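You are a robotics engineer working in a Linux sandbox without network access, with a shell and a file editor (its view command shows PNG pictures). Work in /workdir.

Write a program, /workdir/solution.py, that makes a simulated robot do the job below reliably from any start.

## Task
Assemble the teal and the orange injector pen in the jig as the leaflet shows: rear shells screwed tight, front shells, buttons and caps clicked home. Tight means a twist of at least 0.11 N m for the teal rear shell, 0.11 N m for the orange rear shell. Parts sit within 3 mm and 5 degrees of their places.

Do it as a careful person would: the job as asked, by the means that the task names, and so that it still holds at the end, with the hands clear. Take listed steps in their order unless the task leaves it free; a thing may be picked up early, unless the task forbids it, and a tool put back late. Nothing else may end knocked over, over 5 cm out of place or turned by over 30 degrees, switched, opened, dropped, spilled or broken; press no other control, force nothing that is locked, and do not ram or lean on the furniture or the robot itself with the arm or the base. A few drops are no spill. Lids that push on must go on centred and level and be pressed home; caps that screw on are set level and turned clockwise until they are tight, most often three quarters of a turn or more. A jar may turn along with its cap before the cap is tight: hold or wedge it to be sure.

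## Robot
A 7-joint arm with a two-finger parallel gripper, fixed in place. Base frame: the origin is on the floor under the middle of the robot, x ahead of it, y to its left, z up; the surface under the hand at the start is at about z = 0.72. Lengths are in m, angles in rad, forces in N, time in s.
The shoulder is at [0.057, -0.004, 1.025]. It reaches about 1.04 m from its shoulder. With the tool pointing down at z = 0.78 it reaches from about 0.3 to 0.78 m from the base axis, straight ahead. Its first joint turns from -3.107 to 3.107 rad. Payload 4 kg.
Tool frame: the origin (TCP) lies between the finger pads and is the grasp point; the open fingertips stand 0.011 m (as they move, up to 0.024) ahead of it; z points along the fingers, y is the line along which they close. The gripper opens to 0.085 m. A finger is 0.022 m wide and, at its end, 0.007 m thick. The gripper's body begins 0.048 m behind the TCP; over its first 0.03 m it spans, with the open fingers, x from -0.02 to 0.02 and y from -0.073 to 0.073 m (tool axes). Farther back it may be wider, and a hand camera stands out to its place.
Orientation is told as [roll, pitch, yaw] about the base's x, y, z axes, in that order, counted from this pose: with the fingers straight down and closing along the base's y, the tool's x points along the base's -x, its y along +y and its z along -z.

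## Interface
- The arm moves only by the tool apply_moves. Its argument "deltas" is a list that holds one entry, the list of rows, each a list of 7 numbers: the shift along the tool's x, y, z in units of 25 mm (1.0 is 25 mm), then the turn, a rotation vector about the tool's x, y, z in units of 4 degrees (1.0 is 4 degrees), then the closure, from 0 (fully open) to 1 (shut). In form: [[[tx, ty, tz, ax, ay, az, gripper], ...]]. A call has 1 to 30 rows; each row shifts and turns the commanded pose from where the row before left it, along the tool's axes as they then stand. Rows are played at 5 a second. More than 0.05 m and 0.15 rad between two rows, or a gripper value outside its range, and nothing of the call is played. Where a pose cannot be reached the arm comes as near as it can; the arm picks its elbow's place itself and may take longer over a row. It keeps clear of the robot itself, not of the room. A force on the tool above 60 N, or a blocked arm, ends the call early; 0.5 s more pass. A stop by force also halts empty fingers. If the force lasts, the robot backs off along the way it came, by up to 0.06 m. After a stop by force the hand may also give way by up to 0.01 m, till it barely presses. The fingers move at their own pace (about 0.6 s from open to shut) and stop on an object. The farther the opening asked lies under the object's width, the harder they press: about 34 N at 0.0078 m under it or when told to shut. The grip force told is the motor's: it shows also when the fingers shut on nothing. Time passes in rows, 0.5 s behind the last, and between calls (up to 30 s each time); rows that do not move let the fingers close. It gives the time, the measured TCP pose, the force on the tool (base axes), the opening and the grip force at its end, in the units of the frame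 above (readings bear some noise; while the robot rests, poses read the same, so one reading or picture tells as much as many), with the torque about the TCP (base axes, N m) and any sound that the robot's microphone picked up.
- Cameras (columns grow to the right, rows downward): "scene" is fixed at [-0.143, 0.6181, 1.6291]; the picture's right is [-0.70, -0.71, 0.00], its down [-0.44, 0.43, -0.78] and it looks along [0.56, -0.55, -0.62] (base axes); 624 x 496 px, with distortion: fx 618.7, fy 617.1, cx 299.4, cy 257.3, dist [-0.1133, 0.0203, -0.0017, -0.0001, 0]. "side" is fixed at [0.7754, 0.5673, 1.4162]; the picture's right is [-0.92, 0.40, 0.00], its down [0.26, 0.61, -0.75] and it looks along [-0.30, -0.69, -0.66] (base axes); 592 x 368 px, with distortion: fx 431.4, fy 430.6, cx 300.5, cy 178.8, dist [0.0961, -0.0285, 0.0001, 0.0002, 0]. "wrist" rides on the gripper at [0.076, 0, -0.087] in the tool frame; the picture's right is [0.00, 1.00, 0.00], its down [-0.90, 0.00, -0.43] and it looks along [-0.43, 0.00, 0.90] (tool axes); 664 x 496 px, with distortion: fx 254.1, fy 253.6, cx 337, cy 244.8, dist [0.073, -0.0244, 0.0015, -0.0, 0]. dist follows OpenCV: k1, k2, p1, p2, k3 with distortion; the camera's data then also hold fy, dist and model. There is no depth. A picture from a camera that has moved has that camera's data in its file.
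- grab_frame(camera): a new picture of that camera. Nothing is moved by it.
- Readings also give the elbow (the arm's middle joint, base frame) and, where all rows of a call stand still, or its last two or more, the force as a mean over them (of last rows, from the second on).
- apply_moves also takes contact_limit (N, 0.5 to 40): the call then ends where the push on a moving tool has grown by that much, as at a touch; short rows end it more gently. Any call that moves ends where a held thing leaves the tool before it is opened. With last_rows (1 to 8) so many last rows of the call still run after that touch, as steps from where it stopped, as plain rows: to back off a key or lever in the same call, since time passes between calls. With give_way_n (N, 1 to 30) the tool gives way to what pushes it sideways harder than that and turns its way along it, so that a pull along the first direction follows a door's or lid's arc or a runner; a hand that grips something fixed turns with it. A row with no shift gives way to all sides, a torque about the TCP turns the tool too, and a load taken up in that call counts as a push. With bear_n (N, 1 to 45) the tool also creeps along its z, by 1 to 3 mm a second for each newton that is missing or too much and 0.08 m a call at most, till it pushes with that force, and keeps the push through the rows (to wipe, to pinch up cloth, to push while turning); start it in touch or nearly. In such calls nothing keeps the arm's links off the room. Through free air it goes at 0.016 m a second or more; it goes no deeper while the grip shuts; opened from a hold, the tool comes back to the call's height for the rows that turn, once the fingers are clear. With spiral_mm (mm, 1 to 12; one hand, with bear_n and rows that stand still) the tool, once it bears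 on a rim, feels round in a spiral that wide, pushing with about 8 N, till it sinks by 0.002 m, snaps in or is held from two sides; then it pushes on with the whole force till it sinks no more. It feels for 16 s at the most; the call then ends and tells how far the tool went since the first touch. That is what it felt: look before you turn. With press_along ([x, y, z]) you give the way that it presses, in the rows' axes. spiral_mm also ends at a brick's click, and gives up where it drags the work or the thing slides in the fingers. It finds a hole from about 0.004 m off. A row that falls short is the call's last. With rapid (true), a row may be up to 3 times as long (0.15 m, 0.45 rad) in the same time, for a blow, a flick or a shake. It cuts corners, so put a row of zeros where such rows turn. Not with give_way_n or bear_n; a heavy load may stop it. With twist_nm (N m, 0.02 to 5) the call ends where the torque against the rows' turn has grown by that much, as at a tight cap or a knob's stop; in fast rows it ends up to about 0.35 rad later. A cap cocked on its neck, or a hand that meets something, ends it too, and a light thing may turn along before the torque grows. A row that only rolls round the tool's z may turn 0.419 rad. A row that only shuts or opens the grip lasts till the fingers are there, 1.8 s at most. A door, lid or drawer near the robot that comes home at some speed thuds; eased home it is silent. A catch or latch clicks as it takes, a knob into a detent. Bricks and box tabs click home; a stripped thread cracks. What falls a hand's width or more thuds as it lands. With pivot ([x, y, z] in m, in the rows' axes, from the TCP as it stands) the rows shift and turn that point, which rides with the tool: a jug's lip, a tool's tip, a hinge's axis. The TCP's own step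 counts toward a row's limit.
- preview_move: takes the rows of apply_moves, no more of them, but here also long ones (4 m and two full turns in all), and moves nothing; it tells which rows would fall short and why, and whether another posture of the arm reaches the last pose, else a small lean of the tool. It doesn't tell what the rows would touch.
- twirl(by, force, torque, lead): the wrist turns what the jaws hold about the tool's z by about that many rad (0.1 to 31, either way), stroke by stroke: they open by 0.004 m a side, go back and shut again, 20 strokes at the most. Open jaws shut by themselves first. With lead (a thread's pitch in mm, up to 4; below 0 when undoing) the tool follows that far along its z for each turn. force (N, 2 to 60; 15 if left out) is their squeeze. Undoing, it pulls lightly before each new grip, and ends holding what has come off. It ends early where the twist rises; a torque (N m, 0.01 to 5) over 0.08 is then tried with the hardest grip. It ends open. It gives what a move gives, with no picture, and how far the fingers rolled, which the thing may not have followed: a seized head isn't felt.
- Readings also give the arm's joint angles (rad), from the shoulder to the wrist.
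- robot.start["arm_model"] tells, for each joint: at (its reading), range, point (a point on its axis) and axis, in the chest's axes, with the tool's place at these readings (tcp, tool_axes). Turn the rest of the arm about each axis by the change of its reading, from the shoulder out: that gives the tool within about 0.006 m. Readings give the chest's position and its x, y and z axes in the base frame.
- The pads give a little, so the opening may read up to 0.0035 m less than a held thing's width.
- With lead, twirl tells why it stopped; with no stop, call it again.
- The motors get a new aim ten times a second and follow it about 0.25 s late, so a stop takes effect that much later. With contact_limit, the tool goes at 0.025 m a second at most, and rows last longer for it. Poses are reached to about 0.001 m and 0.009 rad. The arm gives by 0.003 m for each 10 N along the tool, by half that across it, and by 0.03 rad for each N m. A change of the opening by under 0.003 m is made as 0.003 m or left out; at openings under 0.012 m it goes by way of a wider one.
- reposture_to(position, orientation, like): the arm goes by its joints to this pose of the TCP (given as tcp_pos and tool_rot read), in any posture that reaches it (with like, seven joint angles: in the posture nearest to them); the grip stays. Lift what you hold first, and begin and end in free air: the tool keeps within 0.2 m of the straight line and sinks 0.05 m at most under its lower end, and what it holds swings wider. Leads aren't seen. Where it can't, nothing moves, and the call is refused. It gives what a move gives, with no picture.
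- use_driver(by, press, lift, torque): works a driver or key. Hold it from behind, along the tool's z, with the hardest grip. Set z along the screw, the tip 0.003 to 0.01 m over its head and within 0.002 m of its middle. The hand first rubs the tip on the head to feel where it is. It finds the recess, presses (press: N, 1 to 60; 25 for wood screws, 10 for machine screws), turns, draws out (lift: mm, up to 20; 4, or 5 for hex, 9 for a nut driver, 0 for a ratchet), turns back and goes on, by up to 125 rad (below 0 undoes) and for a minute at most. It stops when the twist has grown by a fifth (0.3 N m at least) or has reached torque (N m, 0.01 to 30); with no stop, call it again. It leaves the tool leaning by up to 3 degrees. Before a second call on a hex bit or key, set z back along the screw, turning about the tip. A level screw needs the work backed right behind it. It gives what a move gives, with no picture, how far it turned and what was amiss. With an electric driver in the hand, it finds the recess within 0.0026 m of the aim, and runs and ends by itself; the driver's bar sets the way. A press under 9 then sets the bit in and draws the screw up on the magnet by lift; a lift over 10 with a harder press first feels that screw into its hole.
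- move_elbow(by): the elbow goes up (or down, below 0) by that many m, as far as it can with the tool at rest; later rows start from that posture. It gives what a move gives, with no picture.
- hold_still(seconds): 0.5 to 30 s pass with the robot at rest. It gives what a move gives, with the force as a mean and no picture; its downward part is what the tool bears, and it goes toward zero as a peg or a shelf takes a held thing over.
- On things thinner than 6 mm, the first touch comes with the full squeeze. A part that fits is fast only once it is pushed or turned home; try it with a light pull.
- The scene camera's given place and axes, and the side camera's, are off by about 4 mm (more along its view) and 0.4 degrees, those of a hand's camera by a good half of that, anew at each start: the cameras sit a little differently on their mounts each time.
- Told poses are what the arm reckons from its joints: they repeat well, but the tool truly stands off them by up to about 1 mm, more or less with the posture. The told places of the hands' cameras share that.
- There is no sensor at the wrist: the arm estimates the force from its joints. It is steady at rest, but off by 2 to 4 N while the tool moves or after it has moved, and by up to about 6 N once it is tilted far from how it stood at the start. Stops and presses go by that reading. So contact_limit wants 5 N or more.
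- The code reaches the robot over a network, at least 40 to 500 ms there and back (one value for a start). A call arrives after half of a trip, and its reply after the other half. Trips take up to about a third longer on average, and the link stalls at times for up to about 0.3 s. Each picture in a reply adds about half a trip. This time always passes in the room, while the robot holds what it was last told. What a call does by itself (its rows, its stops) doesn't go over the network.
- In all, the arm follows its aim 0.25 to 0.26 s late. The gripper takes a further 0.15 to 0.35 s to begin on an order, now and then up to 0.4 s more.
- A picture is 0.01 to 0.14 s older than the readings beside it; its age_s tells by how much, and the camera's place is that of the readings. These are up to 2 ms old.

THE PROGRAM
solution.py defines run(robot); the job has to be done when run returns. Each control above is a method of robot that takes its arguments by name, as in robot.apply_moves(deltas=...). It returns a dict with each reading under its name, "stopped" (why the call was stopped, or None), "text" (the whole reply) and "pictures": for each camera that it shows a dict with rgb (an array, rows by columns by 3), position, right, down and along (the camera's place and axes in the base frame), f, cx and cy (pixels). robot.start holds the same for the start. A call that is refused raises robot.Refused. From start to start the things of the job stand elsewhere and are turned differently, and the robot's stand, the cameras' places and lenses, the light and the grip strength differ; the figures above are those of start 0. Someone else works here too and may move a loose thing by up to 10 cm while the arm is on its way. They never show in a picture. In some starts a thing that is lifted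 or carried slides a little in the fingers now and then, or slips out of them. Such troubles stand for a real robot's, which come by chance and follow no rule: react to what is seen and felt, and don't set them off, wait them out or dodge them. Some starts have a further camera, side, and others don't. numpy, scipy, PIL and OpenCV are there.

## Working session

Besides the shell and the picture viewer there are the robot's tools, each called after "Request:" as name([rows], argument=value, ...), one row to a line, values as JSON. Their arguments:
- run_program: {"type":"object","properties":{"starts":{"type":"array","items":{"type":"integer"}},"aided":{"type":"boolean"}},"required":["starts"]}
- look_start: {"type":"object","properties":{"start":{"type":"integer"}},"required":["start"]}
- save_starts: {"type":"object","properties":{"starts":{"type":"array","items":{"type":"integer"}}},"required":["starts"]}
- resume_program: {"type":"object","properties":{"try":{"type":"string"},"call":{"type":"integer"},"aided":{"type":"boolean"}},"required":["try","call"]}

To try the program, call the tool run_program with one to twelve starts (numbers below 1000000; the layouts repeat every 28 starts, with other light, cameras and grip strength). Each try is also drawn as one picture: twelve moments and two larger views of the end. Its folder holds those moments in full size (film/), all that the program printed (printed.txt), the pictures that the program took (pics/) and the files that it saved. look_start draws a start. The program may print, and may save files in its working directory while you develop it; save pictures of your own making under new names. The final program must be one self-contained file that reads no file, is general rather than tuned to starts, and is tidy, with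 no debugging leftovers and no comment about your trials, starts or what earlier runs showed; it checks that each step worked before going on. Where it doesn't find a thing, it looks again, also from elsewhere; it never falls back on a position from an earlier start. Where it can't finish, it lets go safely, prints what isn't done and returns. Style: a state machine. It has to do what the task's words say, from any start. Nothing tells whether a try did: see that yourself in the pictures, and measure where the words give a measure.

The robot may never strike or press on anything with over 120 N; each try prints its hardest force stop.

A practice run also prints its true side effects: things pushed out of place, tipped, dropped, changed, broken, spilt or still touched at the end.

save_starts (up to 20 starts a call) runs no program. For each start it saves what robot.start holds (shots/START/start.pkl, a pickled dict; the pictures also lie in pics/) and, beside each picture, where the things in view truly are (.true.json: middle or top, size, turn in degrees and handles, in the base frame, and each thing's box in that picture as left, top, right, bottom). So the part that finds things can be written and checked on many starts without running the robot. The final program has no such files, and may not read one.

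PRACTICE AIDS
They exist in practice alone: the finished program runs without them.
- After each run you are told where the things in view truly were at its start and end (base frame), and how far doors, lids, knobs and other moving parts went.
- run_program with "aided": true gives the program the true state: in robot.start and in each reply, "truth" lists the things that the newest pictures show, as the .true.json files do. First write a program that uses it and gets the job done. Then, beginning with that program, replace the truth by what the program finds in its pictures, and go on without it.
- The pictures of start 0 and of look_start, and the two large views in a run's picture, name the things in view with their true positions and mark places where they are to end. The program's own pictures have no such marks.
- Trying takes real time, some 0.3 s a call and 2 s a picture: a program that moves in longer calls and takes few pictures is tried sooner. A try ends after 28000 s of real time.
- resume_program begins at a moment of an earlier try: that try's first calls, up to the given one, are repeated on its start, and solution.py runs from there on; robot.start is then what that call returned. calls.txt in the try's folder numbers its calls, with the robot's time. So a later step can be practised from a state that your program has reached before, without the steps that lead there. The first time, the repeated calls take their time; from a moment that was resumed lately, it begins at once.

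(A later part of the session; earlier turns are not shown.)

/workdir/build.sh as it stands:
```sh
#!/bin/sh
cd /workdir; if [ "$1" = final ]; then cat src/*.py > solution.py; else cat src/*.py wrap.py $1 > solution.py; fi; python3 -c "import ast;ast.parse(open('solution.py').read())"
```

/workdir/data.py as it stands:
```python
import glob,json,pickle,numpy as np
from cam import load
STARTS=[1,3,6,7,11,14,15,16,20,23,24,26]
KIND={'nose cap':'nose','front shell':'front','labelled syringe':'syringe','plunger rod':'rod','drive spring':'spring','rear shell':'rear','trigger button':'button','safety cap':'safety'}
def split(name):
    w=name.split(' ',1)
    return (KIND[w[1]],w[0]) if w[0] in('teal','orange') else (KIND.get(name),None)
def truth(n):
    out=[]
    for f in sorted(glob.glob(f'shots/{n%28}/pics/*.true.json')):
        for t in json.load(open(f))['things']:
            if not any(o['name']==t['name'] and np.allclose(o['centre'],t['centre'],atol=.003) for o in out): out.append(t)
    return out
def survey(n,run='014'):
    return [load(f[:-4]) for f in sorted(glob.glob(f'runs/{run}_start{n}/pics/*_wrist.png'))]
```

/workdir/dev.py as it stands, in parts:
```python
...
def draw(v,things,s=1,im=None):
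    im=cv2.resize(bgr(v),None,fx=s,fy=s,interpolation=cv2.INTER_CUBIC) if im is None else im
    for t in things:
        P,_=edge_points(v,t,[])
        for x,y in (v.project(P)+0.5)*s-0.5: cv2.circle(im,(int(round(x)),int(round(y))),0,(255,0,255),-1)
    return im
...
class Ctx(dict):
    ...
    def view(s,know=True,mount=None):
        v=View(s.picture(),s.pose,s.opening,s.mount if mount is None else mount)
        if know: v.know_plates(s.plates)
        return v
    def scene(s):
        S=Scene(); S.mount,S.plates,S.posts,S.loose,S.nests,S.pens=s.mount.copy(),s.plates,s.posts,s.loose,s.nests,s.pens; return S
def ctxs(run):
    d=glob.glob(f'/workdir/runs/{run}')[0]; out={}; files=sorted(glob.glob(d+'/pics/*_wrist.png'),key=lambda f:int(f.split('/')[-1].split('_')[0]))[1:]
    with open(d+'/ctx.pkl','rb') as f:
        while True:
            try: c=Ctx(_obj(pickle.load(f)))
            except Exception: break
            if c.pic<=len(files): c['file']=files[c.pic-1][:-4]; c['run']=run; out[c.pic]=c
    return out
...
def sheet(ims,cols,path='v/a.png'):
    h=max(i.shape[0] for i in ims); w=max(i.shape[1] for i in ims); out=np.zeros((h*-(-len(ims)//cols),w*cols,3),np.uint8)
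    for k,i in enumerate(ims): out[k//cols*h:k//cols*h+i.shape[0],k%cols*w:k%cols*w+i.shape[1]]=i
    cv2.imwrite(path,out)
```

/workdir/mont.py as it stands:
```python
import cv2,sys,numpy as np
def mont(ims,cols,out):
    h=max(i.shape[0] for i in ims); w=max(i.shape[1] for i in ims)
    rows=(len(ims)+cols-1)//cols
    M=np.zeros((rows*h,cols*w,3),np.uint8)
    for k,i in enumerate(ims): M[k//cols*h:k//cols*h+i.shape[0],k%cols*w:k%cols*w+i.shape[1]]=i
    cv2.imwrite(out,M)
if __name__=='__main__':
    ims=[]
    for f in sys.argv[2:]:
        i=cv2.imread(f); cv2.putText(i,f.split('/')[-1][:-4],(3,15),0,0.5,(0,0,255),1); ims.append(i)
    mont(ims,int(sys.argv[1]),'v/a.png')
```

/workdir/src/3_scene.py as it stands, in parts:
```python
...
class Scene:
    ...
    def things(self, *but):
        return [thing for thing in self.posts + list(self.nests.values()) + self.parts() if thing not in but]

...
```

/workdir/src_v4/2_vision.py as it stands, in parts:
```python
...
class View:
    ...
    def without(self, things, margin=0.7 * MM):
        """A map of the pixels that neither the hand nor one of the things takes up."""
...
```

Request:
run_program(starts=[7000,7001,7003,7004,7007,7009,7011,7013,7016,7019,7023,7027], aided=true)

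```text
start 7000: the program ran to its end; ended at 1370 s after 773 calls; force stops 0; side effects: none; picture: runs/033_start7000/film.png
truly, at the start (base frame, m): teal nose cap middle [0.472, 0.137, 0.748], turned -106.0 degrees; teal labelled syringe middle [0.627, -0.108, 0.773], turned -160.0 degrees; plunger rod middle [0.495, -0.049, 0.749], turned -59.0 degrees; drive spring middle [0.527, -0.131, 0.737], turned -76.0 degrees; orange nose cap middle [0.621, -0.194, 0.748], turned -103.0 degrees; orange labelled syringe middle [0.486, -0.213, 0.761], turned -34.0 degrees; plunger rod middle [0.751, -0.231, 0.761], turned 43.0 degrees; drive spring middle [0.541, -0.082, 0.737], turned 66.0 degrees; teal front shell middle [0.565, 0.235, 0.767], turned -106.0 degrees; teal rear shell middle [0.624, 0.218, 0.774], turned -106.0 degrees; teal trigger button middle [0.505, 0.252, 0.74], turned -106.0 degrees; teal safety cap middle [0.532, 0.12, 0.743], turned -106.0 degrees; orange front shell middle [0.654, -0.325, 0.767], turned -103.0 degrees; orange rear shell middle [0.715, -0.338, 0.774], turned -103.0 degrees; orange trigger button middle [0.572, -0.321, 0.74], turned -136.0 degrees; orange safety cap middle [0.681, -0.208, 0.743], turned -103.0 degrees
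truly, at the end (base frame, m): teal nose cap middle [0.625, -0.01, 0.748], turned -171.0 degrees; teal labelled syringe middle [0.626, -0.01, 0.78], turned 162.0 degrees; plunger rod middle [0.626, -0.01, 0.832], turned -102.0 degrees; drive spring middle [0.625, -0.1, 0.853], turned -173.0 degrees; orange nose cap middle [0.626, -0.1, 0.748], turned -143.0 degrees; orange labelled syringe middle [0.626, -0.1, 0.78], turned -86.0 degrees; drive spring middle [0.626, -0.01, 0.853], turned 87.0 degrees; teal front shell middle [0.625, -0.01, 0.771], turned -177.0 degrees; teal rear shell middle [0.625, -0.01, 0.84], turned 141.0 degrees; teal trigger button middle [0.625, -0.01, 0.883], turned -119.0 degrees; teal safety cap middle [0.625, -0.01, 0.886], turned -135.0 degrees; orange front shell middle [0.626, -0.1, 0.771], turned -135.0 degrees; orange rear shell middle [0.626, -0.1, 0.84], turned -137.0 degrees; orange trigger button middle [0.626, -0.1, 0.883], turned -176.0 degrees; orange safety cap middle [0.626, -0.1, 0.886], turned -110.0 degrees; orange pen parts rack middle [0.668, -0.266, 0.744], turned -103.0 degrees

start 7001: the program ran to its end; ended at 1091 s after 501 calls; force stops 0; side effects: teal front on the floor; picture: runs/033_start7001/film.png
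truly, at the start (base frame, m): teal nose cap middle [0.526, 0.055, 0.748], turned -78.0 degrees; teal labelled syringe middle [0.494, 0.261, 0.761], turned 20.0 degrees; plunger rod middle [0.746, 0.136, 0.749], turned -75.0 degrees; drive spring middle [0.76, 0.284, 0.737], turned -81.0 degrees; orange nose cap middle [0.591, -0.184, 0.748], turned -106.0 degrees; orange labelled syringe middle [0.597, -0.104, 0.773], turned -4.0 degrees; plunger rod middle [0.647, -0.035, 0.761], turned 128.0 degrees; drive spring middle [0.488, -0.307, 0.737], turned -149.0 degrees; teal front shell middle [0.562, 0.185, 0.767], turned -78.0 degrees; teal rear shell middle [0.623, 0.198, 0.774], turned -78.0 degrees; teal trigger button middle [0.501, 0.172, 0.74], turned -78.0 degrees; teal safety cap middle [0.587, 0.068, 0.743], turned -78.0 degrees; orange front shell middle [0.618, -0.317, 0.767], turned -106.0 degrees; orange rear shell middle [0.677, -0.334, 0.774], turned -106.0 degrees; orange trigger button middle [0.558, -0.3, 0.74], turned -106.0 degrees; orange safety cap middle [0.65, -0.201, 0.743], turned -106.0 degrees
truly, at the end (base frame, m): teal nose cap middle [0.625, -0.01, 0.748], turned -85.0 degrees; teal labelled syringe middle [0.494, 0.261, 0.761], turned 20.0 degrees; plunger rod middle [0.746, 0.136, 0.749], turned -75.0 degrees; drive spring middle [0.76, 0.284, 0.737], turned -81.0 degrees; orange nose cap middle [0.625, -0.1, 0.748], turned -97.0 degrees; orange labelled syringe middle [0.438, -0.226, 0.761], turned -21.0 degrees; plunger rod middle [0.502, -0.057, 0.749], turned 125.0 degrees; drive spring middle [0.488, -0.307, 0.737], turned -149.0 degrees; teal front shell middle [0.191, 0.628, 0.015], turned -176.0 degrees; teal rear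 shell middle [0.623, 0.198, 0.774], turned -78.0 degrees; teal trigger button middle [0.501, 0.172, 0.74], turned -78.0 degrees; teal safety cap middle [0.494, -0.147, 0.731], turned -100.0 degrees; orange front shell middle [0.618, -0.317, 0.767], turned -106.0 degrees; orange rear shell middle [0.677, -0.334, 0.774], turned -106.0 degrees; orange trigger button middle [0.558, -0.3, 0.74], turned -106.0 degrees; orange safety cap middle [0.65, -0.201, 0.743], turned -106.0 degrees

start 7003: the program ran to its end; ended at 2506 s after 1075 calls; force stops 0; side effects: none; picture: runs/033_start7003/film.png
truly, at the start (base frame, m): teal nose cap middle [0.648, 0.209, 0.748], turned -99.0 degrees; teal labelled syringe middle [0.58, 0.105, 0.761], turned 26.0 degrees; plunger rod middle [0.578, 0.058, 0.749], turned -20.0 degrees; drive spring middle [0.568, 0.365, 0.737], turned -5.0 degrees; orange nose cap middle [0.652, -0.098, 0.748], turned -95.0 degrees; orange labelled syringe middle [0.799, -0.119, 0.773], turned 173.0 degrees; plunger rod middle [0.707, -0.283, 0.749], turned -115.0 degrees; drive spring middle [0.67, 0.087, 0.749], turned -102.0 degrees; teal front shell middle [0.727, 0.319, 0.767], turned -99.0 degrees; teal rear shell middle [0.788, 0.31, 0.774], turned -99.0 degrees; teal trigger button middle [0.665, 0.328, 0.74], turned -99.0 degrees; teal safety cap middle [0.709, 0.2, 0.743], turned -99.0 degrees; orange front shell middle [0.704, -0.223, 0.767], turned -95.0 degrees; orange rear shell middle [0.765, -0.229, 0.774], turned -95.0 degrees; orange trigger button middle [0.642, -0.218, 0.74], turned -95.0 degrees; orange safety cap middle [0.714, -0.104, 0.743], turned -95.0 degrees
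truly, at the end (base frame, m): teal nose cap middle [0.676, 0.09, 0.748], turned -89.0 degrees; teal labelled syringe middle [0.675, 0.091, 0.78], turned 35.0 degrees; plunger rod middle [0.676, 0.091, 0.832], turned 6.0 degrees; orange nose cap middle [0.675, 0.0, 0.748], turned -131.0 degrees; orange labelled syringe middle [0.675, 0.0, 0.78], turned 138.0 degrees; plunger rod middle [0.676, 0.0, 0.832], turned -138.0 degrees; drive spring middle [0.676, 0.092, 0.853], turned -47.0 degrees; teal front shell middle [0.676, 0.09, 0.771], turned -112.0 degrees; teal rear shell middle [0.676, 0.09, 0.84], turned -92.0 degrees; teal trigger button middle [0.676, 0.09, 0.883], turned -86.0 degrees; teal safety cap middle [0.753, 0.221, 0.743], turned -36.0 degrees; orange front shell middle [0.675, 0.0, 0.771], turned -121.0 degrees; orange rear shell middle [0.675, 0.0, 0.84], turned -167.0 degrees; orange trigger button middle [0.675, 0.0, 0.883], turned -75.0 degrees; orange safety cap middle [0.714, -0.104, 0.743], turned -95.0 degrees; teal pen parts rack middle [0.718, 0.259, 0.744], turned -99.0 degrees

start 7004: the program ran to its end; ended at 1552 s after 853 calls; force stops 0; side effects: none; picture: runs/033_start7004/film.png
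truly, at the start (base frame, m): teal nose cap middle [0.556, 0.177, 0.748], turned -92.0 degrees; teal labelled syringe middle [0.489, 0.317, 0.761], turned 144.0 degrees; plunger rod middle [0.605, 0.009, 0.761], turned 3.0 degrees; drive spring middle [0.772, 0.199, 0.737], turned 42.0 degrees; orange nose cap middle [0.526, -0.139, 0.748], turned -116.0 degrees; orange labelled syringe middle [0.575, 0.072, 0.761], turned -109.0 degrees; plunger rod middle [0.472, -0.205, 0.761], turned 67.0 degrees; drive spring middle [0.556, -0.021, 0.737], turned 71.0 degrees; teal front shell middle [0.623, 0.294, 0.767], turned -92.0 degrees; teal rear shell middle [0.685, 0.291, 0.774], turned -92.0 degrees; teal trigger button middle [0.553, 0.313, 0.74], turned -47.0 degrees; teal safety cap middle [0.618, 0.174, 0.743], turned -92.0 degrees; orange front shell middle [0.529, -0.274, 0.767], turned -116.0 degrees; orange rear shell middle [0.585, -0.301, 0.774], turned -116.0 degrees; orange trigger button middle [0.474, -0.247, 0.74], turned -116.0 degrees; orange safety cap middle [0.582, -0.166, 0.743], turned -116.0 degrees
truly, at the end (base frame, m): teal nose cap middle [0.625, 0.04, 0.748], turned 159.0 degrees; teal labelled syringe middle [0.625, 0.04, 0.78], turned 61.0 degrees; plunger rod middle [0.625, 0.04, 0.832], turned -49.0 degrees; drive spring middle [0.625, -0.051, 0.853], turned -20.0 degrees; orange nose cap middle [0.625, -0.05, 0.748], turned -103.0 degrees; orange labelled syringe middle [0.626, -0.05, 0.78], turned -124.0 degrees; plunger rod middle [0.626, -0.05, 0.832], turned 88.0 degrees; drive spring middle [0.625, 0.04, 0.853], turned 54.0 degrees; teal front shell middle [0.625, 0.04, 0.771], turned -150.0 degrees; teal rear shell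 middle [0.625, 0.04, 0.84], turned 151.0 degrees; teal trigger button middle [0.625, 0.04, 0.883], turned -148.0 degrees; teal safety cap middle [0.625, 0.04, 0.886], turned -89.0 degrees; orange front shell middle [0.625, -0.05, 0.771], turned -121.0 degrees; orange rear shell middle [0.625, -0.05, 0.84], turned 44.0 degrees; orange trigger button middle [0.625, -0.05, 0.883], turned -93.0 degrees; orange safety cap middle [0.625, -0.05, 0.886], turned -109.0 degrees

start 7007: the program ran to its end; ended at 1722 s after 853 calls; force stops 0; side effects: none; picture: runs/033_start7007/film.png
truly, at the start (base frame, m): teal nose cap middle [0.539, 0.163, 0.748], turned -111.0 degrees; teal labelled syringe middle [0.636, 0.037, 0.761], turned -127.0 degrees; plunger rod middle [0.778, -0.042, 0.749], turned 96.0 degrees; drive spring middle [0.68, 0.152, 0.749], turned 137.0 degrees; orange nose cap middle [0.624, -0.178, 0.748], turned -88.0 degrees; orange labelled syringe middle [0.728, 0.003, 0.773], turned -104.0 degrees; plunger rod middle [0.604, -0.053, 0.749], turned 73.0 degrees; drive spring middle [0.648, -0.065, 0.737], turned 123.0 degrees; teal front shell middle [0.639, 0.253, 0.767], turned -111.0 degrees; teal rear shell middle [0.697, 0.231, 0.774], turned -111.0 degrees; teal trigger button middle [0.575, 0.294, 0.74], turned -66.0 degrees; teal safety cap middle [0.597, 0.141, 0.743], turned -111.0 degrees; orange front shell middle [0.689, -0.296, 0.767], turned -88.0 degrees; orange rear shell middle [0.751, -0.294, 0.774], turned -88.0 degrees; orange trigger button middle [0.627, -0.298, 0.74], turned -88.0 degrees; orange safety cap middle [0.686, -0.176, 0.743], turned -88.0 degrees
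truly, at the end (base frame, m): teal nose cap middle [0.726, 0.041, 0.748], turned 154.0 degrees; teal labelled syringe middle [0.725, 0.041, 0.78], turned -179.0 degrees; plunger rod middle [0.726, -0.049, 0.832], turned -70.0 degrees; orange nose cap middle [0.726, -0.049, 0.748], turned -151.0 degrees; orange labelled syringe middle [0.726, -0.049, 0.78], turned -138.0 degrees; plunger rod middle [0.725, 0.041, 0.832], turned 29.0 degrees; drive spring middle [0.726, -0.049, 0.853], turned 128.0 degrees; teal front shell middle [0.726, 0.041, 0.771], turned -166.0 degrees; teal rear shell middle [0.726, 0.041, 0.84], turned -178.0 degrees; teal trigger button middle [0.726, 0.041, 0.883], turned -150.0 degrees; teal safety cap middle [0.725, 0.041, 0.887], turned -106.0 degrees; orange front shell middle [0.726, -0.049, 0.771], turned -113.0 degrees; orange rear shell middle [0.726, -0.049, 0.84], turned -22.0 degrees; orange trigger button middle [0.726, -0.049, 0.883], turned -82.0 degrees; orange safety cap middle [0.726, -0.049, 0.887], turned -108.0 degrees; orange pen parts rack middle [0.687, -0.236, 0.744], turned -88.0 degrees

start 7009: the program ran to its end; ended at 1496 s after 711 calls; force stops 0; side effects: none; picture: runs/033_start7009/film.png
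truly, at the start (base frame, m): teal nose cap middle [0.487, 0.277, 0.748], turned -92.0 degrees; teal labelled syringe middle [0.714, 0.12, 0.761], turned 39.0 degrees; plunger rod middle [0.537, 0.111, 0.749], turned 109.0 degrees; drive spring middle [0.791, 0.366, 0.737], turned -64.0 degrees; orange nose cap middle [0.566, -0.078, 0.748], turned -97.0 degrees; orange labelled syringe middle [0.647, -0.013, 0.761], turned 94.0 degrees; plunger rod middle [0.777, 0.05, 0.749], turned 40.0 degrees; drive spring middle [0.763, 0.124, 0.737], turned -78.0 degrees; teal front shell middle [0.552, 0.395, 0.767], turned -92.0 degrees; teal rear shell middle [0.614, 0.393, 0.774], turned -92.0 degrees; teal trigger button middle [0.49, 0.397, 0.74], turned -92.0 degrees; teal safety cap middle [0.549, 0.275, 0.743], turned -92.0 degrees; orange front shell middle [0.613, -0.204, 0.767], turned -97.0 degrees; orange rear shell middle [0.674, -0.212, 0.774], turned -97.0 degrees; orange trigger button middle [0.551, -0.197, 0.74], turned -97.0 degrees; orange safety cap middle [0.628, -0.085, 0.743], turned -97.0 degrees
truly, at the end (base frame, m): teal nose cap middle [0.625, 0.14, 0.748], turned -112.0 degrees; teal labelled syringe middle [0.625, 0.141, 0.78], turned -18.0 degrees; plunger rod middle [0.625, 0.14, 0.832], turned 110.0 degrees; drive spring middle [0.791, 0.367, 0.737], turned -64.0 degrees; orange nose cap middle [0.626, 0.05, 0.748], turned -114.0 degrees; orange labelled syringe middle [0.626, 0.05, 0.78], turned 100.0 degrees; plunger rod middle [0.625, 0.05, 0.832], turned -169.0 degrees; drive spring middle [0.786, 0.048, 0.728], turned -153.0 degrees; teal front shell middle [0.625, 0.14, 0.771], turned 163.0 degrees; teal rear shell middle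 [0.614, 0.393, 0.774], turned -92.0 degrees; teal trigger button middle [0.49, 0.397, 0.74], turned -92.0 degrees; teal safety cap middle [0.549, 0.275, 0.743], turned -92.0 degrees; orange front shell middle [0.626, 0.05, 0.771], turned -74.0 degrees; orange rear shell middle [0.674, -0.212, 0.774], turned -97.0 degrees; orange trigger button middle [0.551, -0.197, 0.74], turned -97.0 degrees; orange safety cap middle [0.628, -0.085, 0.743], turned -97.0 degrees

start 7011: the program ran to its end; ended at 1598 s after 856 calls; force stops 0; side effects: none; picture: runs/033_start7011/film.png
truly, at the start (base frame, m): teal nose cap middle [0.572, 0.12, 0.748], turned -58.0 degrees; teal labelled syringe middle [0.678, -0.044, 0.773], turned -35.0 degrees; plunger rod middle [0.721, -0.042, 0.749], turned 156.0 degrees; drive spring middle [0.823, 0.149, 0.737], turned -147.0 degrees; orange nose cap middle [0.614, -0.165, 0.748], turned -73.0 degrees; orange labelled syringe middle [0.55, -0.228, 0.761], turned -176.0 degrees; plunger rod middle [0.68, 0.048, 0.761], turned 70.0 degrees; drive spring middle [0.626, -0.36, 0.737], turned -168.0 degrees; teal front shell middle [0.56, 0.254, 0.767], turned -58.0 degrees; teal rear shell middle [0.613, 0.288, 0.774], turned -58.0 degrees; teal trigger button middle [0.509, 0.203, 0.74], turned -122.0 degrees; teal safety cap middle [0.624, 0.153, 0.743], turned -58.0 degrees; orange front shell middle [0.707, -0.262, 0.767], turned -73.0 degrees; orange rear shell middle [0.767, -0.244, 0.774], turned -73.0 degrees; orange trigger button middle [0.629, -0.266, 0.74], turned 7.0 degrees; orange safety cap middle [0.673, -0.147, 0.743], turned -73.0 degrees
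truly, at the end (base frame, m): teal nose cap middle [0.676, 0.041, 0.748], turned -118.0 degrees; teal labelled syringe middle [0.675, 0.041, 0.78], turned -76.0 degrees; plunger rod middle [0.675, 0.041, 0.832], turned 113.0 degrees; drive spring middle [0.674, 0.04, 0.853], turned 127.0 degrees; orange nose cap middle [0.675, -0.05, 0.748], turned -112.0 degrees; orange labelled syringe middle [0.675, -0.05, 0.78], turned -35.0 degrees; plunger rod middle [0.675, -0.05, 0.832], turned -122.0 degrees; drive spring middle [0.676, -0.05, 0.853], turned -179.0 degrees; teal front shell middle [0.676, 0.041, 0.771], turned -128.0 degrees; teal rear shell middle [0.676, 0.041, 0.84], turned -83.0 degrees; teal trigger button middle [0.675, 0.041, 0.883], turned 174.0 degrees; teal safety cap middle [0.675, 0.041, 0.886], turned -54.0 degrees; orange front shell middle [0.675, -0.05, 0.771], turned -107.0 degrees; orange rear shell middle [0.675, -0.05, 0.84], turned -155.0 degrees; orange trigger button middle [0.675, -0.05, 0.883], turned 25.0 degrees; orange safety cap middle [0.675, -0.05, 0.886], turned -96.0 degrees

start 7013: the program ran to its end; ended at 1243 s after 517 calls; force stops 0; side effects: none; picture: runs/033_start7013/film.png
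truly, at the start (base frame, m): teal nose cap middle [0.542, 0.169, 0.748], turned -95.0 degrees; teal labelled syringe middle [0.763, 0.126, 0.761], turned 153.0 degrees; plunger rod middle [0.559, 0.24, 0.761], turned 161.0 degrees; drive spring middle [0.746, 0.248, 0.737], turned 29.0 degrees; orange nose cap middle [0.531, -0.122, 0.748], turned -104.0 degrees; orange labelled syringe middle [0.652, -0.356, 0.761], turned 19.0 degrees; plunger rod middle [0.624, 0.015, 0.761], turned 99.0 degrees; drive spring middle [0.5, -0.065, 0.737], turned 58.0 degrees; teal front shell middle [0.615, 0.282, 0.767], turned -95.0 degrees; teal rear shell middle [0.677, 0.277, 0.774], turned -95.0 degrees; teal trigger button middle [0.553, 0.288, 0.74], turned -95.0 degrees; teal safety cap middle [0.604, 0.163, 0.743], turned -95.0 degrees; orange front shell middle [0.561, -0.254, 0.767], turned -104.0 degrees; orange rear shell middle [0.621, -0.269, 0.774], turned -104.0 degrees; orange trigger button middle [0.501, -0.238, 0.74], turned -104.0 degrees; orange safety cap middle [0.591, -0.138, 0.743], turned -104.0 degrees
truly, at the end (base frame, m): teal nose cap middle [0.625, 0.04, 0.748], turned -111.0 degrees; teal labelled syringe middle [0.644, 0.106, 0.728], turned 65.0 degrees; plunger rod middle [0.559, 0.24, 0.761], turned 161.0 degrees; drive spring middle [0.746, 0.248, 0.737], turned 29.0 degrees; orange nose cap middle [0.625, -0.05, 0.748], turned -125.0 degrees; orange labelled syringe middle [0.652, -0.356, 0.761], turned 19.0 degrees; plunger rod middle [0.502, 0.022, 0.749], turned 101.0 degrees; drive spring middle [0.5, -0.065, 0.737], turned 58.0 degrees; teal front shell middle [0.625, 0.04, 0.771], turned -116.0 degrees; teal rear shell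 middle [0.677, 0.277, 0.774], turned -95.0 degrees; teal trigger button middle [0.553, 0.288, 0.74], turned -95.0 degrees; teal safety cap middle [0.604, 0.163, 0.743], turned -95.0 degrees; orange front shell middle [0.625, -0.05, 0.771], turned -85.0 degrees; orange rear shell middle [0.621, -0.269, 0.774], turned -104.0 degrees; orange trigger button middle [0.501, -0.238, 0.74], turned -104.0 degrees; orange safety cap middle [0.591, -0.138, 0.743], turned -104.0 degrees

start 7016: the program ran to its end; ended at 1711 s after 887 calls; force stops 0; side effects: none; picture: runs/033_start7016/film.png
truly, at the start (base frame, m): teal nose cap middle [0.531, 0.173, 0.748], turned -128.0 degrees; teal labelled syringe middle [0.529, -0.012, 0.761], turned -89.0 degrees; plunger rod middle [0.618, 0.114, 0.761], turned 171.0 degrees; drive spring middle [0.718, -0.058, 0.737], turned -145.0 degrees; orange nose cap middle [0.443, -0.244, 0.748], turned -76.0 degrees; orange labelled syringe middle [0.714, -0.413, 0.761], turned 114.0 degrees; plunger rod middle [0.65, -0.107, 0.761], turned -107.0 degrees; drive spring middle [0.413, -0.336, 0.728], turned 105.0 degrees; teal front shell middle [0.654, 0.23, 0.767], turned -128.0 degrees; teal rear shell middle [0.703, 0.192, 0.774], turned -128.0 degrees; teal trigger button middle [0.626, 0.273, 0.74], turned 101.0 degrees; teal safety cap middle [0.58, 0.135, 0.743], turned -128.0 degrees; orange front shell middle [0.533, -0.345, 0.767], turned -76.0 degrees; orange rear shell middle [0.593, -0.33, 0.774], turned -76.0 degrees; orange trigger button middle [0.473, -0.36, 0.74], turned -76.0 degrees; orange safety cap middle [0.503, -0.229, 0.743], turned -76.0 degrees
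truly, at the end (base frame, m): teal nose cap middle [0.625, -0.01, 0.748], turned 166.0 degrees; teal labelled syringe middle [0.626, -0.01, 0.78], turned -136.0 degrees; plunger rod middle [0.626, -0.01, 0.832], turned 111.0 degrees; drive spring middle [0.626, -0.01, 0.853], turned -145.0 degrees; orange nose cap middle [0.625, -0.1, 0.748], turned -109.0 degrees; orange labelled syringe middle [0.626, -0.1, 0.78], turned -116.0 degrees; plunger rod middle [0.626, -0.1, 0.832], turned -161.0 degrees; drive spring middle [0.626, -0.1, 0.853], turned 162.0 degrees; teal front shell middle [0.625, -0.01, 0.771], turned -180.0 degrees; teal rear shell middle [0.625, -0.01, 0.84], turned 140.0 degrees; teal trigger button middle [0.625, -0.01, 0.883], turned 74.0 degrees; teal safety cap middle [0.625, -0.01, 0.886], turned -171.0 degrees; orange front shell middle [0.625, -0.1, 0.771], turned -107.0 degrees; orange rear shell middle [0.625, -0.1, 0.84], turned -108.0 degrees; orange trigger button middle [0.625, -0.1, 0.883], turned -64.0 degrees; orange safety cap middle [0.625, -0.1, 0.886], turned -75.0 degrees

start 7019: the program ran to its end; ended at 1726 s after 945 calls; force stops 0; side effects: none; picture: runs/033_start7019/film.png
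truly, at the start (base frame, m): teal nose cap middle [0.582, 0.218, 0.748], turned -92.0 degrees; teal labelled syringe middle [0.771, 0.264, 0.761], turned 133.0 degrees; plunger rod middle [0.791, 0.326, 0.749], turned 140.0 degrees; drive spring middle [0.496, 0.213, 0.737], turned -35.0 degrees; orange nose cap middle [0.598, -0.115, 0.748], turned -89.0 degrees; orange labelled syringe middle [0.679, 0.027, 0.761], turned 78.0 degrees; plunger rod middle [0.519, 0.041, 0.749], turned -65.0 degrees; drive spring middle [0.65, 0.077, 0.749], turned -98.0 degrees; teal front shell middle [0.648, 0.336, 0.767], turned -92.0 degrees; teal rear shell middle [0.71, 0.333, 0.774], turned -92.0 degrees; teal trigger button middle [0.586, 0.338, 0.74], turned -92.0 degrees; teal safety cap middle [0.644, 0.216, 0.743], turned -92.0 degrees; orange front shell middle [0.663, -0.234, 0.767], turned -89.0 degrees; orange rear shell middle [0.725, -0.233, 0.774], turned -89.0 degrees; orange trigger button middle [0.601, -0.235, 0.74], turned -89.0 degrees; orange safety cap middle [0.643, -0.095, 0.743], turned -109.0 degrees
truly, at the end (base frame, m): teal nose cap middle [0.625, 0.09, 0.748], turned -96.0 degrees; teal labelled syringe middle [0.625, 0.09, 0.78], turned 78.0 degrees; plunger rod middle [0.626, 0.0, 0.832], turned 67.0 degrees; drive spring middle [0.624, 0.0, 0.853], turned -110.0 degrees; orange nose cap middle [0.625, 0.001, 0.748], turned -129.0 degrees; orange labelled syringe middle [0.625, 0.0, 0.78], turned 28.0 degrees; plunger rod middle [0.626, 0.089, 0.832], turned -103.0 degrees; drive spring middle [0.627, 0.089, 0.853], turned -73.0 degrees; teal front shell middle [0.625, 0.09, 0.771], turned -155.0 degrees; teal rear shell middle [0.625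, 0.09, 0.84], turned -153.0 degrees; teal trigger button middle [0.625, 0.09, 0.883], turned -98.0 degrees; teal safety cap middle [0.625, 0.09, 0.887], turned -72.0 degrees; orange front shell middle [0.625, 0.001, 0.771], turned -122.0 degrees; orange rear shell middle [0.625, 0.001, 0.84], turned -122.0 degrees; orange trigger button middle [0.625, 0.001, 0.883], turned -38.0 degrees; orange safety cap middle [0.625, 0.001, 0.886], turned -54.0 degrees

start 7023: the program ran to its end; ended at 1640 s after 814 calls; force stops 0; side effects: none; picture: runs/033_start7023/film.png
truly, at the start (base frame, m): teal nose cap middle [0.649, 0.113, 0.748], turned -91.0 degrees; teal labelled syringe middle [0.85, 0.283, 0.761], turned -113.0 degrees; plunger rod middle [0.573, 0.116, 0.749], turned 133.0 degrees; drive spring middle [0.724, -0.13, 0.749], turned -115.0 degrees; orange nose cap middle [0.623, -0.224, 0.748], turned -112.0 degrees; orange labelled syringe middle [0.83, -0.036, 0.761], turned -50.0 degrees; plunger rod middle [0.656, 0.023, 0.749], turned 124.0 degrees; drive spring middle [0.731, -0.062, 0.749], turned 81.0 degrees; teal front shell middle [0.712, 0.232, 0.767], turned -91.0 degrees; teal rear shell middle [0.774, 0.232, 0.774], turned -91.0 degrees; teal trigger button middle [0.65, 0.233, 0.74], turned -91.0 degrees; teal safety cap middle [0.711, 0.112, 0.743], turned -91.0 degrees; orange front shell middle [0.634, -0.359, 0.767], turned -112.0 degrees; orange rear shell middle [0.691, -0.382, 0.774], turned -112.0 degrees; orange trigger button middle [0.577, -0.335, 0.74], turned -112.0 degrees; orange safety cap middle [0.68, -0.248, 0.743], turned -112.0 degrees
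truly, at the end (base frame, m): teal nose cap middle [0.726, -0.009, 0.748], turned -147.0 degrees; teal labelled syringe middle [0.726, -0.009, 0.78], turned -145.0 degrees; plunger rod middle [0.726, -0.1, 0.832], turned -176.0 degrees; drive spring middle [0.726, -0.1, 0.853], turned 152.0 degrees; orange nose cap middle [0.725, -0.1, 0.748], turned -146.0 degrees; orange labelled syringe middle [0.725, -0.1, 0.78], turned 153.0 degrees; plunger rod middle [0.726, -0.009, 0.832], turned 78.0 degrees; drive spring middle [0.725, -0.01, 0.853], turned -47.0 degrees; teal front shell middle [0.726, -0.009, 0.771], turned -153.0 degrees; teal rear shell middle [0.726, -0.009, 0.84], turned 164.0 degrees; teal trigger button middle [0.726, -0.009, 0.883], turned -120.0 degrees; teal safety cap middle [0.726, -0.009, 0.886], turned -70.0 degrees; orange front shell middle [0.725, -0.1, 0.771], turned -130.0 degrees; orange rear shell middle [0.725, -0.1, 0.84], turned -138.0 degrees; orange trigger button middle [0.725, -0.1, 0.883], turned -104.0 degrees; orange safety cap middle [0.726, -0.1, 0.887], turned -132.0 degrees

start 7027: the program ran to its end; ended at 1487 s after 817 calls; force stops 0; side effects: none; picture: runs/033_start7027/film.png
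truly, at the start (base frame, m): teal nose cap middle [0.55, 0.29, 0.748], turned -94.0 degrees; teal labelled syringe middle [0.426, 0.153, 0.761], turned -86.0 degrees; plunger rod middle [0.474, 0.384, 0.749], turned 156.0 degrees; drive spring middle [0.643, 0.193, 0.737], turned -30.0 degrees; orange nose cap middle [0.469, -0.01, 0.748], turned -88.0 degrees; orange labelled syringe middle [0.467, -0.086, 0.773], turned -166.0 degrees; plunger rod middle [0.565, 0.049, 0.749], turned -76.0 degrees; drive spring middle [0.506, -0.083, 0.749], turned -28.0 degrees; teal front shell middle [0.62, 0.405, 0.767], turned -94.0 degrees; teal rear shell middle [0.682, 0.401, 0.774], turned -94.0 degrees; teal trigger button middle [0.558, 0.41, 0.74], turned -94.0 degrees; teal safety cap middle [0.611, 0.286, 0.743], turned -94.0 degrees; orange front shell middle [0.536, -0.127, 0.767], turned -88.0 degrees; orange rear shell middle [0.598, -0.125, 0.774], turned -88.0 degrees; orange trigger button middle [0.474, -0.13, 0.74], turned -88.0 degrees; orange safety cap middle [0.531, -0.008, 0.743], turned -88.0 degrees
truly, at the end (base frame, m): teal nose cap middle [0.575, 0.19, 0.748], turned -146.0 degrees; teal labelled syringe middle [0.576, 0.19, 0.78], turned -129.0 degrees; plunger rod middle [0.576, 0.19, 0.832], turned 94.0 degrees; drive spring middle [0.576, 0.19, 0.853], turned -118.0 degrees; orange nose cap middle [0.575, 0.1, 0.748], turned 173.0 degrees; orange labelled syringe middle [0.576, 0.1, 0.78], turned 153.0 degrees; plunger rod middle [0.576, 0.1, 0.832], turned -139.0 degrees; drive spring middle [0.576, 0.099, 0.853], turned -44.0 degrees; teal front shell middle [0.575, 0.19, 0.771], turned -151.0 degrees; teal rear shell middle [0.575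, 0.19, 0.84], turned -148.0 degrees; teal trigger button middle [0.575, 0.19, 0.883], turned -97.0 degrees; teal safety cap middle [0.575, 0.19, 0.886], turned -86.0 degrees; orange front shell middle [0.575, 0.1, 0.771], turned -115.0 degrees; orange rear shell middle [0.575, 0.1, 0.84], turned -118.0 degrees; orange trigger button middle [0.575, 0.1, 0.883], turned -62.0 degrees; orange safety cap middle [0.575, 0.1, 0.886], turned -47.0 degrees
```

```bash
cd /workdir && ./build.sh; for s in 7003 7009 7013; do echo "== $s"; grep -E "INJECT|Setback|Not done|Both|Traceback|END" runs/033_start$s/printed.txt | cut -c1-130 | uniq -c; done; grep -vc " ok " o2.txt; wc -l o2.txt; grep -v " ok " o2.txt | cut -c1-220
```

```text
== 7003
      1 INJECT drop teal front shell at [724.0, 298.0, 912.0] row 3/12
      1 Setback in state carry: injected drop
      1 INJECT drop teal syringe at [596.0, 103.0, 947.0] row 3/9
      1 Setback in state carry: injected drop
      1 INJECT belief spring [552.0, -27.0, 720.0] by [-66.0, -62.0, 0.0]
      1 Setback in state approach: the spring is not where it was
      1 INJECT drop teal safety cap at [709.0, 199.0, 888.0] row 1/10
      1 Setback in state carry: injected drop
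      7 Setback in state approach: the teal safety cap is not where it was
      1 Not done: safety cap of the teal pen, safety cap of the orange pen
      1 END 2505.6 cpu 458.733473878 
== 7009
      1 INJECT drop teal front shell at [595.0, 291.0, 916.0] row 5/12
      1 Setback in state carry: injected drop
      1 INJECT drop spring at [698.0, 132.0, 942.0] row 16/36
      1 Setback in state carry: injected drop
      7 Setback in state choose: no way to bring the spring to its seat is open
      1 Not done: spring of the teal pen, spring of the orange pen, rear shell of the teal pen, rear shell of the orange pen, trigger butt
      1 END 1496.1 cpu 461.942007207 
== 7013
      1 INJECT drop teal syringe at [649.0, 46.0, 951.0] row 28/38
      1 Setback in state carry: injected drop
      1 Setback in state grasp: the teal syringe is not gripped
      1 Setback in state recover: the arm was stopped (stopped in row 3: the held thing left the tool; the commanded pose is now the measu
      1 Setback in state grasp: the teal syringe is not gripped
      4 Setback in state choose: no way to bring the teal syringe to its seat is open
      1 Not done: syringe of the teal pen, syringe of the orange pen, plunger rod of the teal pen, plunger rod of the orange pen, spring o
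      1 END 1243.1 cpu 385.565636516 
5
120 o2.txt
2 (23) NO MOVE for spring spring [813. -45. 737.] [0. 0. 1.]
35 (2) NO MOVE for teal nose cap teal nose cap [506. 180. 748.] [0. 0. 1.]; spring [ 746. -114.  728.] [ 0.2 -1.   0. ]
38 (6) NO MOVE for teal nose cap teal nose cap [573. 150. 748.] [0. 0. 1.]; teal syringe [ 655. -349.  730.] [ 0.9 -0.4  0. ]
79 (2) NO MOVE for spring spring [775.  88. 737.] [0. 0. 1.]
91 (20) NO MOVE for spring spring [732. 152. 737.] [0. 0. 1.]
```

```bash
cd /workdir && n=$(grep -n "INJECT drop teal safety" runs/033_start7003/printed.txt | cut -d: -f1); sed -n "$n,$((n+32))p" runs/033_start7003/printed.txt | grep -v "      call" | cut -c1-200; echo; n=$(grep -n "INJECT drop teal syringe" runs/033_start7013/printed.txt | cut -d: -f1); sed -n "$n,$((n+130))p" runs/033_start7013/printed.txt | grep -vE "^     (orange|spring|plunger|teal [^s]|teal safety)" | cut -c1-210 | head -60; grep -E "^     spring" runs/033_start7009/printed.txt | tail -4
```

```text
INJECT drop teal safety cap at [709.0, 199.0, 888.0] row 1/10
Setback in state carry: injected drop
recover [call 654 t 1474.4 cpu 204] 
begin [call 656 t 1480.1 cpu 204] 
survey [call 658 t 1484.4 cpu 204] 
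   mount [0.5, -1.3, -1.3, -1.8, 2.3, -0.5] missing [] posts 16
     orange safety cap [715.0, -104.0, 743.0] [0.0, 0.0, 1.0]
     teal safety cap [756.0, 222.0, 743.0] [-0.0, -0.0, -1.0]
choose [call 708 t 1597.2 cpu 243] ('safety cap', 'teal')
   teal safety cap at [756.0, 222.0, 743.0] ax [-0.0, -0.0, -1.0] -> [552.0, 238.0, 735.0] ax [-0.44, 0.9, 0.0] tilt -120 base [2.0, 0.0, 16.0] room [12.0, 12.0] drop 0.0 pick [0.25, 1.02, 1.33] place
approach [call 708 t 1597.2 cpu 245] 
   pic 213 recognise teal safety cap 0.14 base [753.8, 220.6, 754.0] true-est [-0.8, 0.4, 0.0] tilt 180 yaw -36.0 
Setback in state approach: the teal safety cap is not where it was
recover [call 711 t 1624.1 cpu 245] 
begin [call 714 t 1634.1 cpu 245] 
survey [call 716 t 1637.2 cpu 245] 
   mount [0.5, -1.3, -1.3, -1.8, 2.3, -0.5] missing [] posts 16
     orange safety cap [715.0, -104.0, 743.0] [0.0, 0.0, 1.0]
     teal safety cap [754.0, 223.0, 743.0] [-0.0, -0.0, -1.0]
choose [call 767 t 1751.0 cpu 275] ('safety cap', 'teal')
   teal safety cap at [754.0, 223.0, 743.0] ax [-0.0, -0.0, -1.0] -> [552.0, 238.0, 735.0] ax [-0.44, 0.9, 0.0] tilt -120 base [3.0, 0.0, 16.0] room [12.0, 12.0] drop 0.0 pick [0.25, 1.02, 1.33] place
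approach [call 767 t 1751.0 cpu 276] 
   pic 239 recognise teal safety cap 0.14 base [753.4, 220.8, 754.0] true-est [-0.4, 0.2, 0.0] tilt 180 yaw -36.0 
Setback in state approach: the teal safety cap is not where it was

INJECT drop teal syringe at [649.0, 46.0, 951.0] row 28/38
Setback in state carry: injected drop
recover [call 173 t 368.0 cpu 78] 
      call 174 t 369.2 rows 1 {} p [649.4, 46.1, 951.1] F [0.6, 0.0, 2.8] Mz -0.14 w 11.5 ff 0.0  
begin [call 175 t 372.9 cpu 78] 
      call 176 t 374.1 rows 0 reposture_to p [498.5, 35.2, 1029.5] F [1.3, -0.3, -1.1] Mz -0.12 w 11.5 ff 0.0  
      call 177 t 376.0 rows 1 {} p [498.2, 35.0, 1030.4] F [0.6, 0.5, -1.1] Mz -0.11 w 85.2 ff 0.0  
survey [call 177 t 376.0 cpu 78] 
   mount [1.6, -0.2, -1.8, -3.3, -4.9, 0.2] missing [] posts 16
     teal syringe [652.0, 105.0, 729.0] [-0.85, 0.52, 0.06]
choose [call 228 t 489.3 cpu 110] ('syringe', 'teal')
   teal syringe at [652.0, 105.0, 729.0] ax [-0.85, 0.52, 0.06] -> [457.0, 58.0, 730.0] ax [-0.24, 0.97, 0.0] tilt -90 base [-5.0, 0.0, 21.0] room [16.0, 16.0] drop 0.0 pick [-0.05, 0.04, -0.66] place [0.0, -0.
approach [call 228 t 489.3 cpu 114] 
      call 229 t 500.8 rows 1 {} p [680.2, 213.1, 841.3] F [-0.4, 0.7, -1.3] Mz 0.05 w 24.8 ff 0.1  
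   pic 78 recognise teal syringe 0.67 base [688.2, 82.5, 728.4] true-est [-1.3, 1.0, -0.6] tilt 87 yaw 61.0 
   pic 79 recognise teal syringe 0.64 base [688.9, 82.3, 730.0] true-est [-2.0, 1.1, -2.3] tilt 87 yaw 61.0 
grasp [call 233 t 505.7 cpu 114] 
      call 234 t 508.4 rows 2 {'contact_limit': 10} p [693.2, 80.1, 750.7] F [0.2, -0.1, -0.3] Mz -0.1 w 24.8 ff 0.1  
      call 235 t 510.1 rows 1 {} p [694.4, 79.8, 753.3] F [0.7, 0.4, 3.0] Mz -0.16 w 0.0 ff 12.8  
Setback in state grasp: the teal syringe is not gripped
recover [call 235 t 510.1 cpu 114] 
      call 236 t 511.1 rows 1 {} p [694.3, 79.9, 753.3] F [0.6, 0.4, 3.1] Mz -0.15 w 0.0 ff 12.9  
      call 237 t 512.8 rows 17 {} p [693.0, 80.1, 832.6] F [-0.1, 0.1, -0.3] Mz 0.02 w 0.0 ff 18.9  stopped in row 3: the held thing left the tool; the commanded pose is now the measured one
Setback in state recover: the arm was stopped (stopped in row 3: the held thing left the tool; the commanded pose is now the measured one)
recover [call 237 t 512.8 cpu 114] 
      call 238 t 513.9 rows 1 {} p [693.0, 80.2, 832.6] F [-0.6, -0.1, -0.5] Mz 0.04 w 0.0 ff 18.1  
begin [call 239 t 517.8 cpu 115] 
      call 240 t 519.1 rows 0 reposture_to p [496.8, 57.4, 1029.9] F [-0.1, -0.9, 0.2] Mz -0.14 w 0.0 ff 18.3  
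      call 241 t 521.0 rows 1 {} p [496.8, 57.4, 1029.9] F [-0.1, -0.9, 0.2] Mz -0.14 w 85.2 ff 0.1  
survey [call 241 t 521.0 cpu 115] 
   mount [1.6, -0.2, -1.8, -3.3, -4.9, 0.2] missing [] posts 16
     teal syringe [649.0, 106.0, 728.0] [-0.86, 0.51, 0.05]
choose [call 291 t 631.2 cpu 144] ('syringe', 'teal')
   teal syringe at [649.0, 106.0, 728.0] ax [-0.86, 0.51, 0.05] -> [457.0, 58.0, 730.0] ax [-0.24, 0.97, 0.0] tilt -90 base [-8.0, 0.0, 21.0] room [16.0, 16.0] drop 0.0 pick [-0.04, 0.03, -0.65] place [0.0, -0.
approach [call 291 t 631.2 cpu 149] 
      call 292 t 642.3 rows 1 {} p [710.5, 12.1, 841.6] F [-1.3, -0.5, -0.5] Mz -0.15 w 24.4 ff 0.0  
   pic 105 recognise teal syringe 0.67 base [684.8, 83.6, 727.9] true-est [-1.7, 1.2, -0.0] tilt 87 yaw 62.0 
   pic 106 recognise teal syringe 0.66 base [685.3, 83.4, 728.7] true-est [-2.2, 1.4, -1.1] tilt 87 yaw 62.0 
grasp [call 296 t 649.6 cpu 149] 
      call 297 t 652.4 rows 2 {'contact_limit': 10} p [692.3, 79.0, 749.0] F [1.5, 0.5, 1.2] Mz -0.1 w 24.4 ff 0.1  
      call 298 t 653.9 rows 1 {} p [692.3, 79.2, 749.3] F [1.5, 0.5, 1.0] Mz -0.11 w 0.0 ff 17.2  
Setback in state grasp: the teal syringe is not gripped
recover [call 298 t 653.9 cpu 149] 
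      call 299 t 655.0 rows 1 {} p [692.3, 79.2, 749.3] F [1.4, 0.4, 1.1] Mz -0.1 w 0.0 ff 17.0  
begin [call 300 t 659.6 cpu 149] 
      call 301 t 660.8 rows 0 reposture_to p [496.9, 56.4, 1030.1] F [0.7, 0.9, 1.5] Mz -0.04 w 0.0 ff 17.4  
      call 302 t 662.7 rows 1 {} p [496.8, 56.4, 1030.1] F [0.6, 0.9, 1.6] Mz -0.03 w 85.2 ff 0.1  
survey [call 302 t 662.7 cpu 149] 
   mount [1.6, -0.2, -1.8, -3.3, -4.9, 0.2] missing [] posts 16
     teal syringe [644.0, 106.0, 728.0] [-0.88, 0.47, 0.07]
choose [call 353 t 779.9 cpu 188] ('syringe', 'teal')
Setback in state choose: no way to bring the teal syringe to its seat is open
recover [call 353 t 779.9 cpu 222] 
      call 354 t 811.5 rows 1 {} p [672.7, 213.8, 841.4] F [-1.4, -0.8, 0.6] Mz 0.09 w 85.2 ff 0.1  
begin [call 355 t 815.6 cpu 223] 
      call 356 t 816.9 rows 0 reposture_to p [476.9, 150.4, 1030.3] F [2.0, -1.1, -0.3] Mz -0.02 w 85.2 ff 0.1  
      call 357 t 818.0 rows 1 {} p [477.0, 150.5, 1030.4] F [1.9, -1.1, -0.3] Mz -0.03 w 85.2 ff 0.1  
survey [call 357 t 818.0 cpu 223] 
   mount [1.6, -0.2, -1.8, -3.3, -4.9, 0.2] missing [] posts 16
     teal syringe [644.0, 106.0, 728.0] [-0.88, 0.47, 0.05]
     spring [791.0, 366.0, 737.0] [0.0, 0.0, 1.0]
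     spring [787.0, 48.0, 728.0] [-0.33, 0.94, 0.0]
     spring [791.0, 366.0, 737.0] [0.0, 0.0, 1.0]
     spring [786.0, 47.0, 728.0] [-0.4, 0.91, 0.0]
```

```bash
cd /workdir && OMP_NUM_THREADS=1 python3 - <<'EOF'
from dev import *
ims=[]
C=ctxs('033_start7003'); c=C[213]; v=c.view(); ims.append(draw(v,[c.move.part])); ims.append(cv2.merge([v.looks['teal'],v.looks['pale'],v.without(c.scene().things(*[p for p in c.loose if p.name==c.move.part.name]))//2]))
C=ctxs('033_start7013'); c=C[79]; ims.append(draw(c.view(),[c.move.part]))
C=ctxs('033_start7009'); k=max(k for k,c in C.items() if c.state=='survey'); c=C[k]; ims.append(draw(c.view(),c.loose))
sheet(ims,2)
EOF
```

```text
(no output)
```

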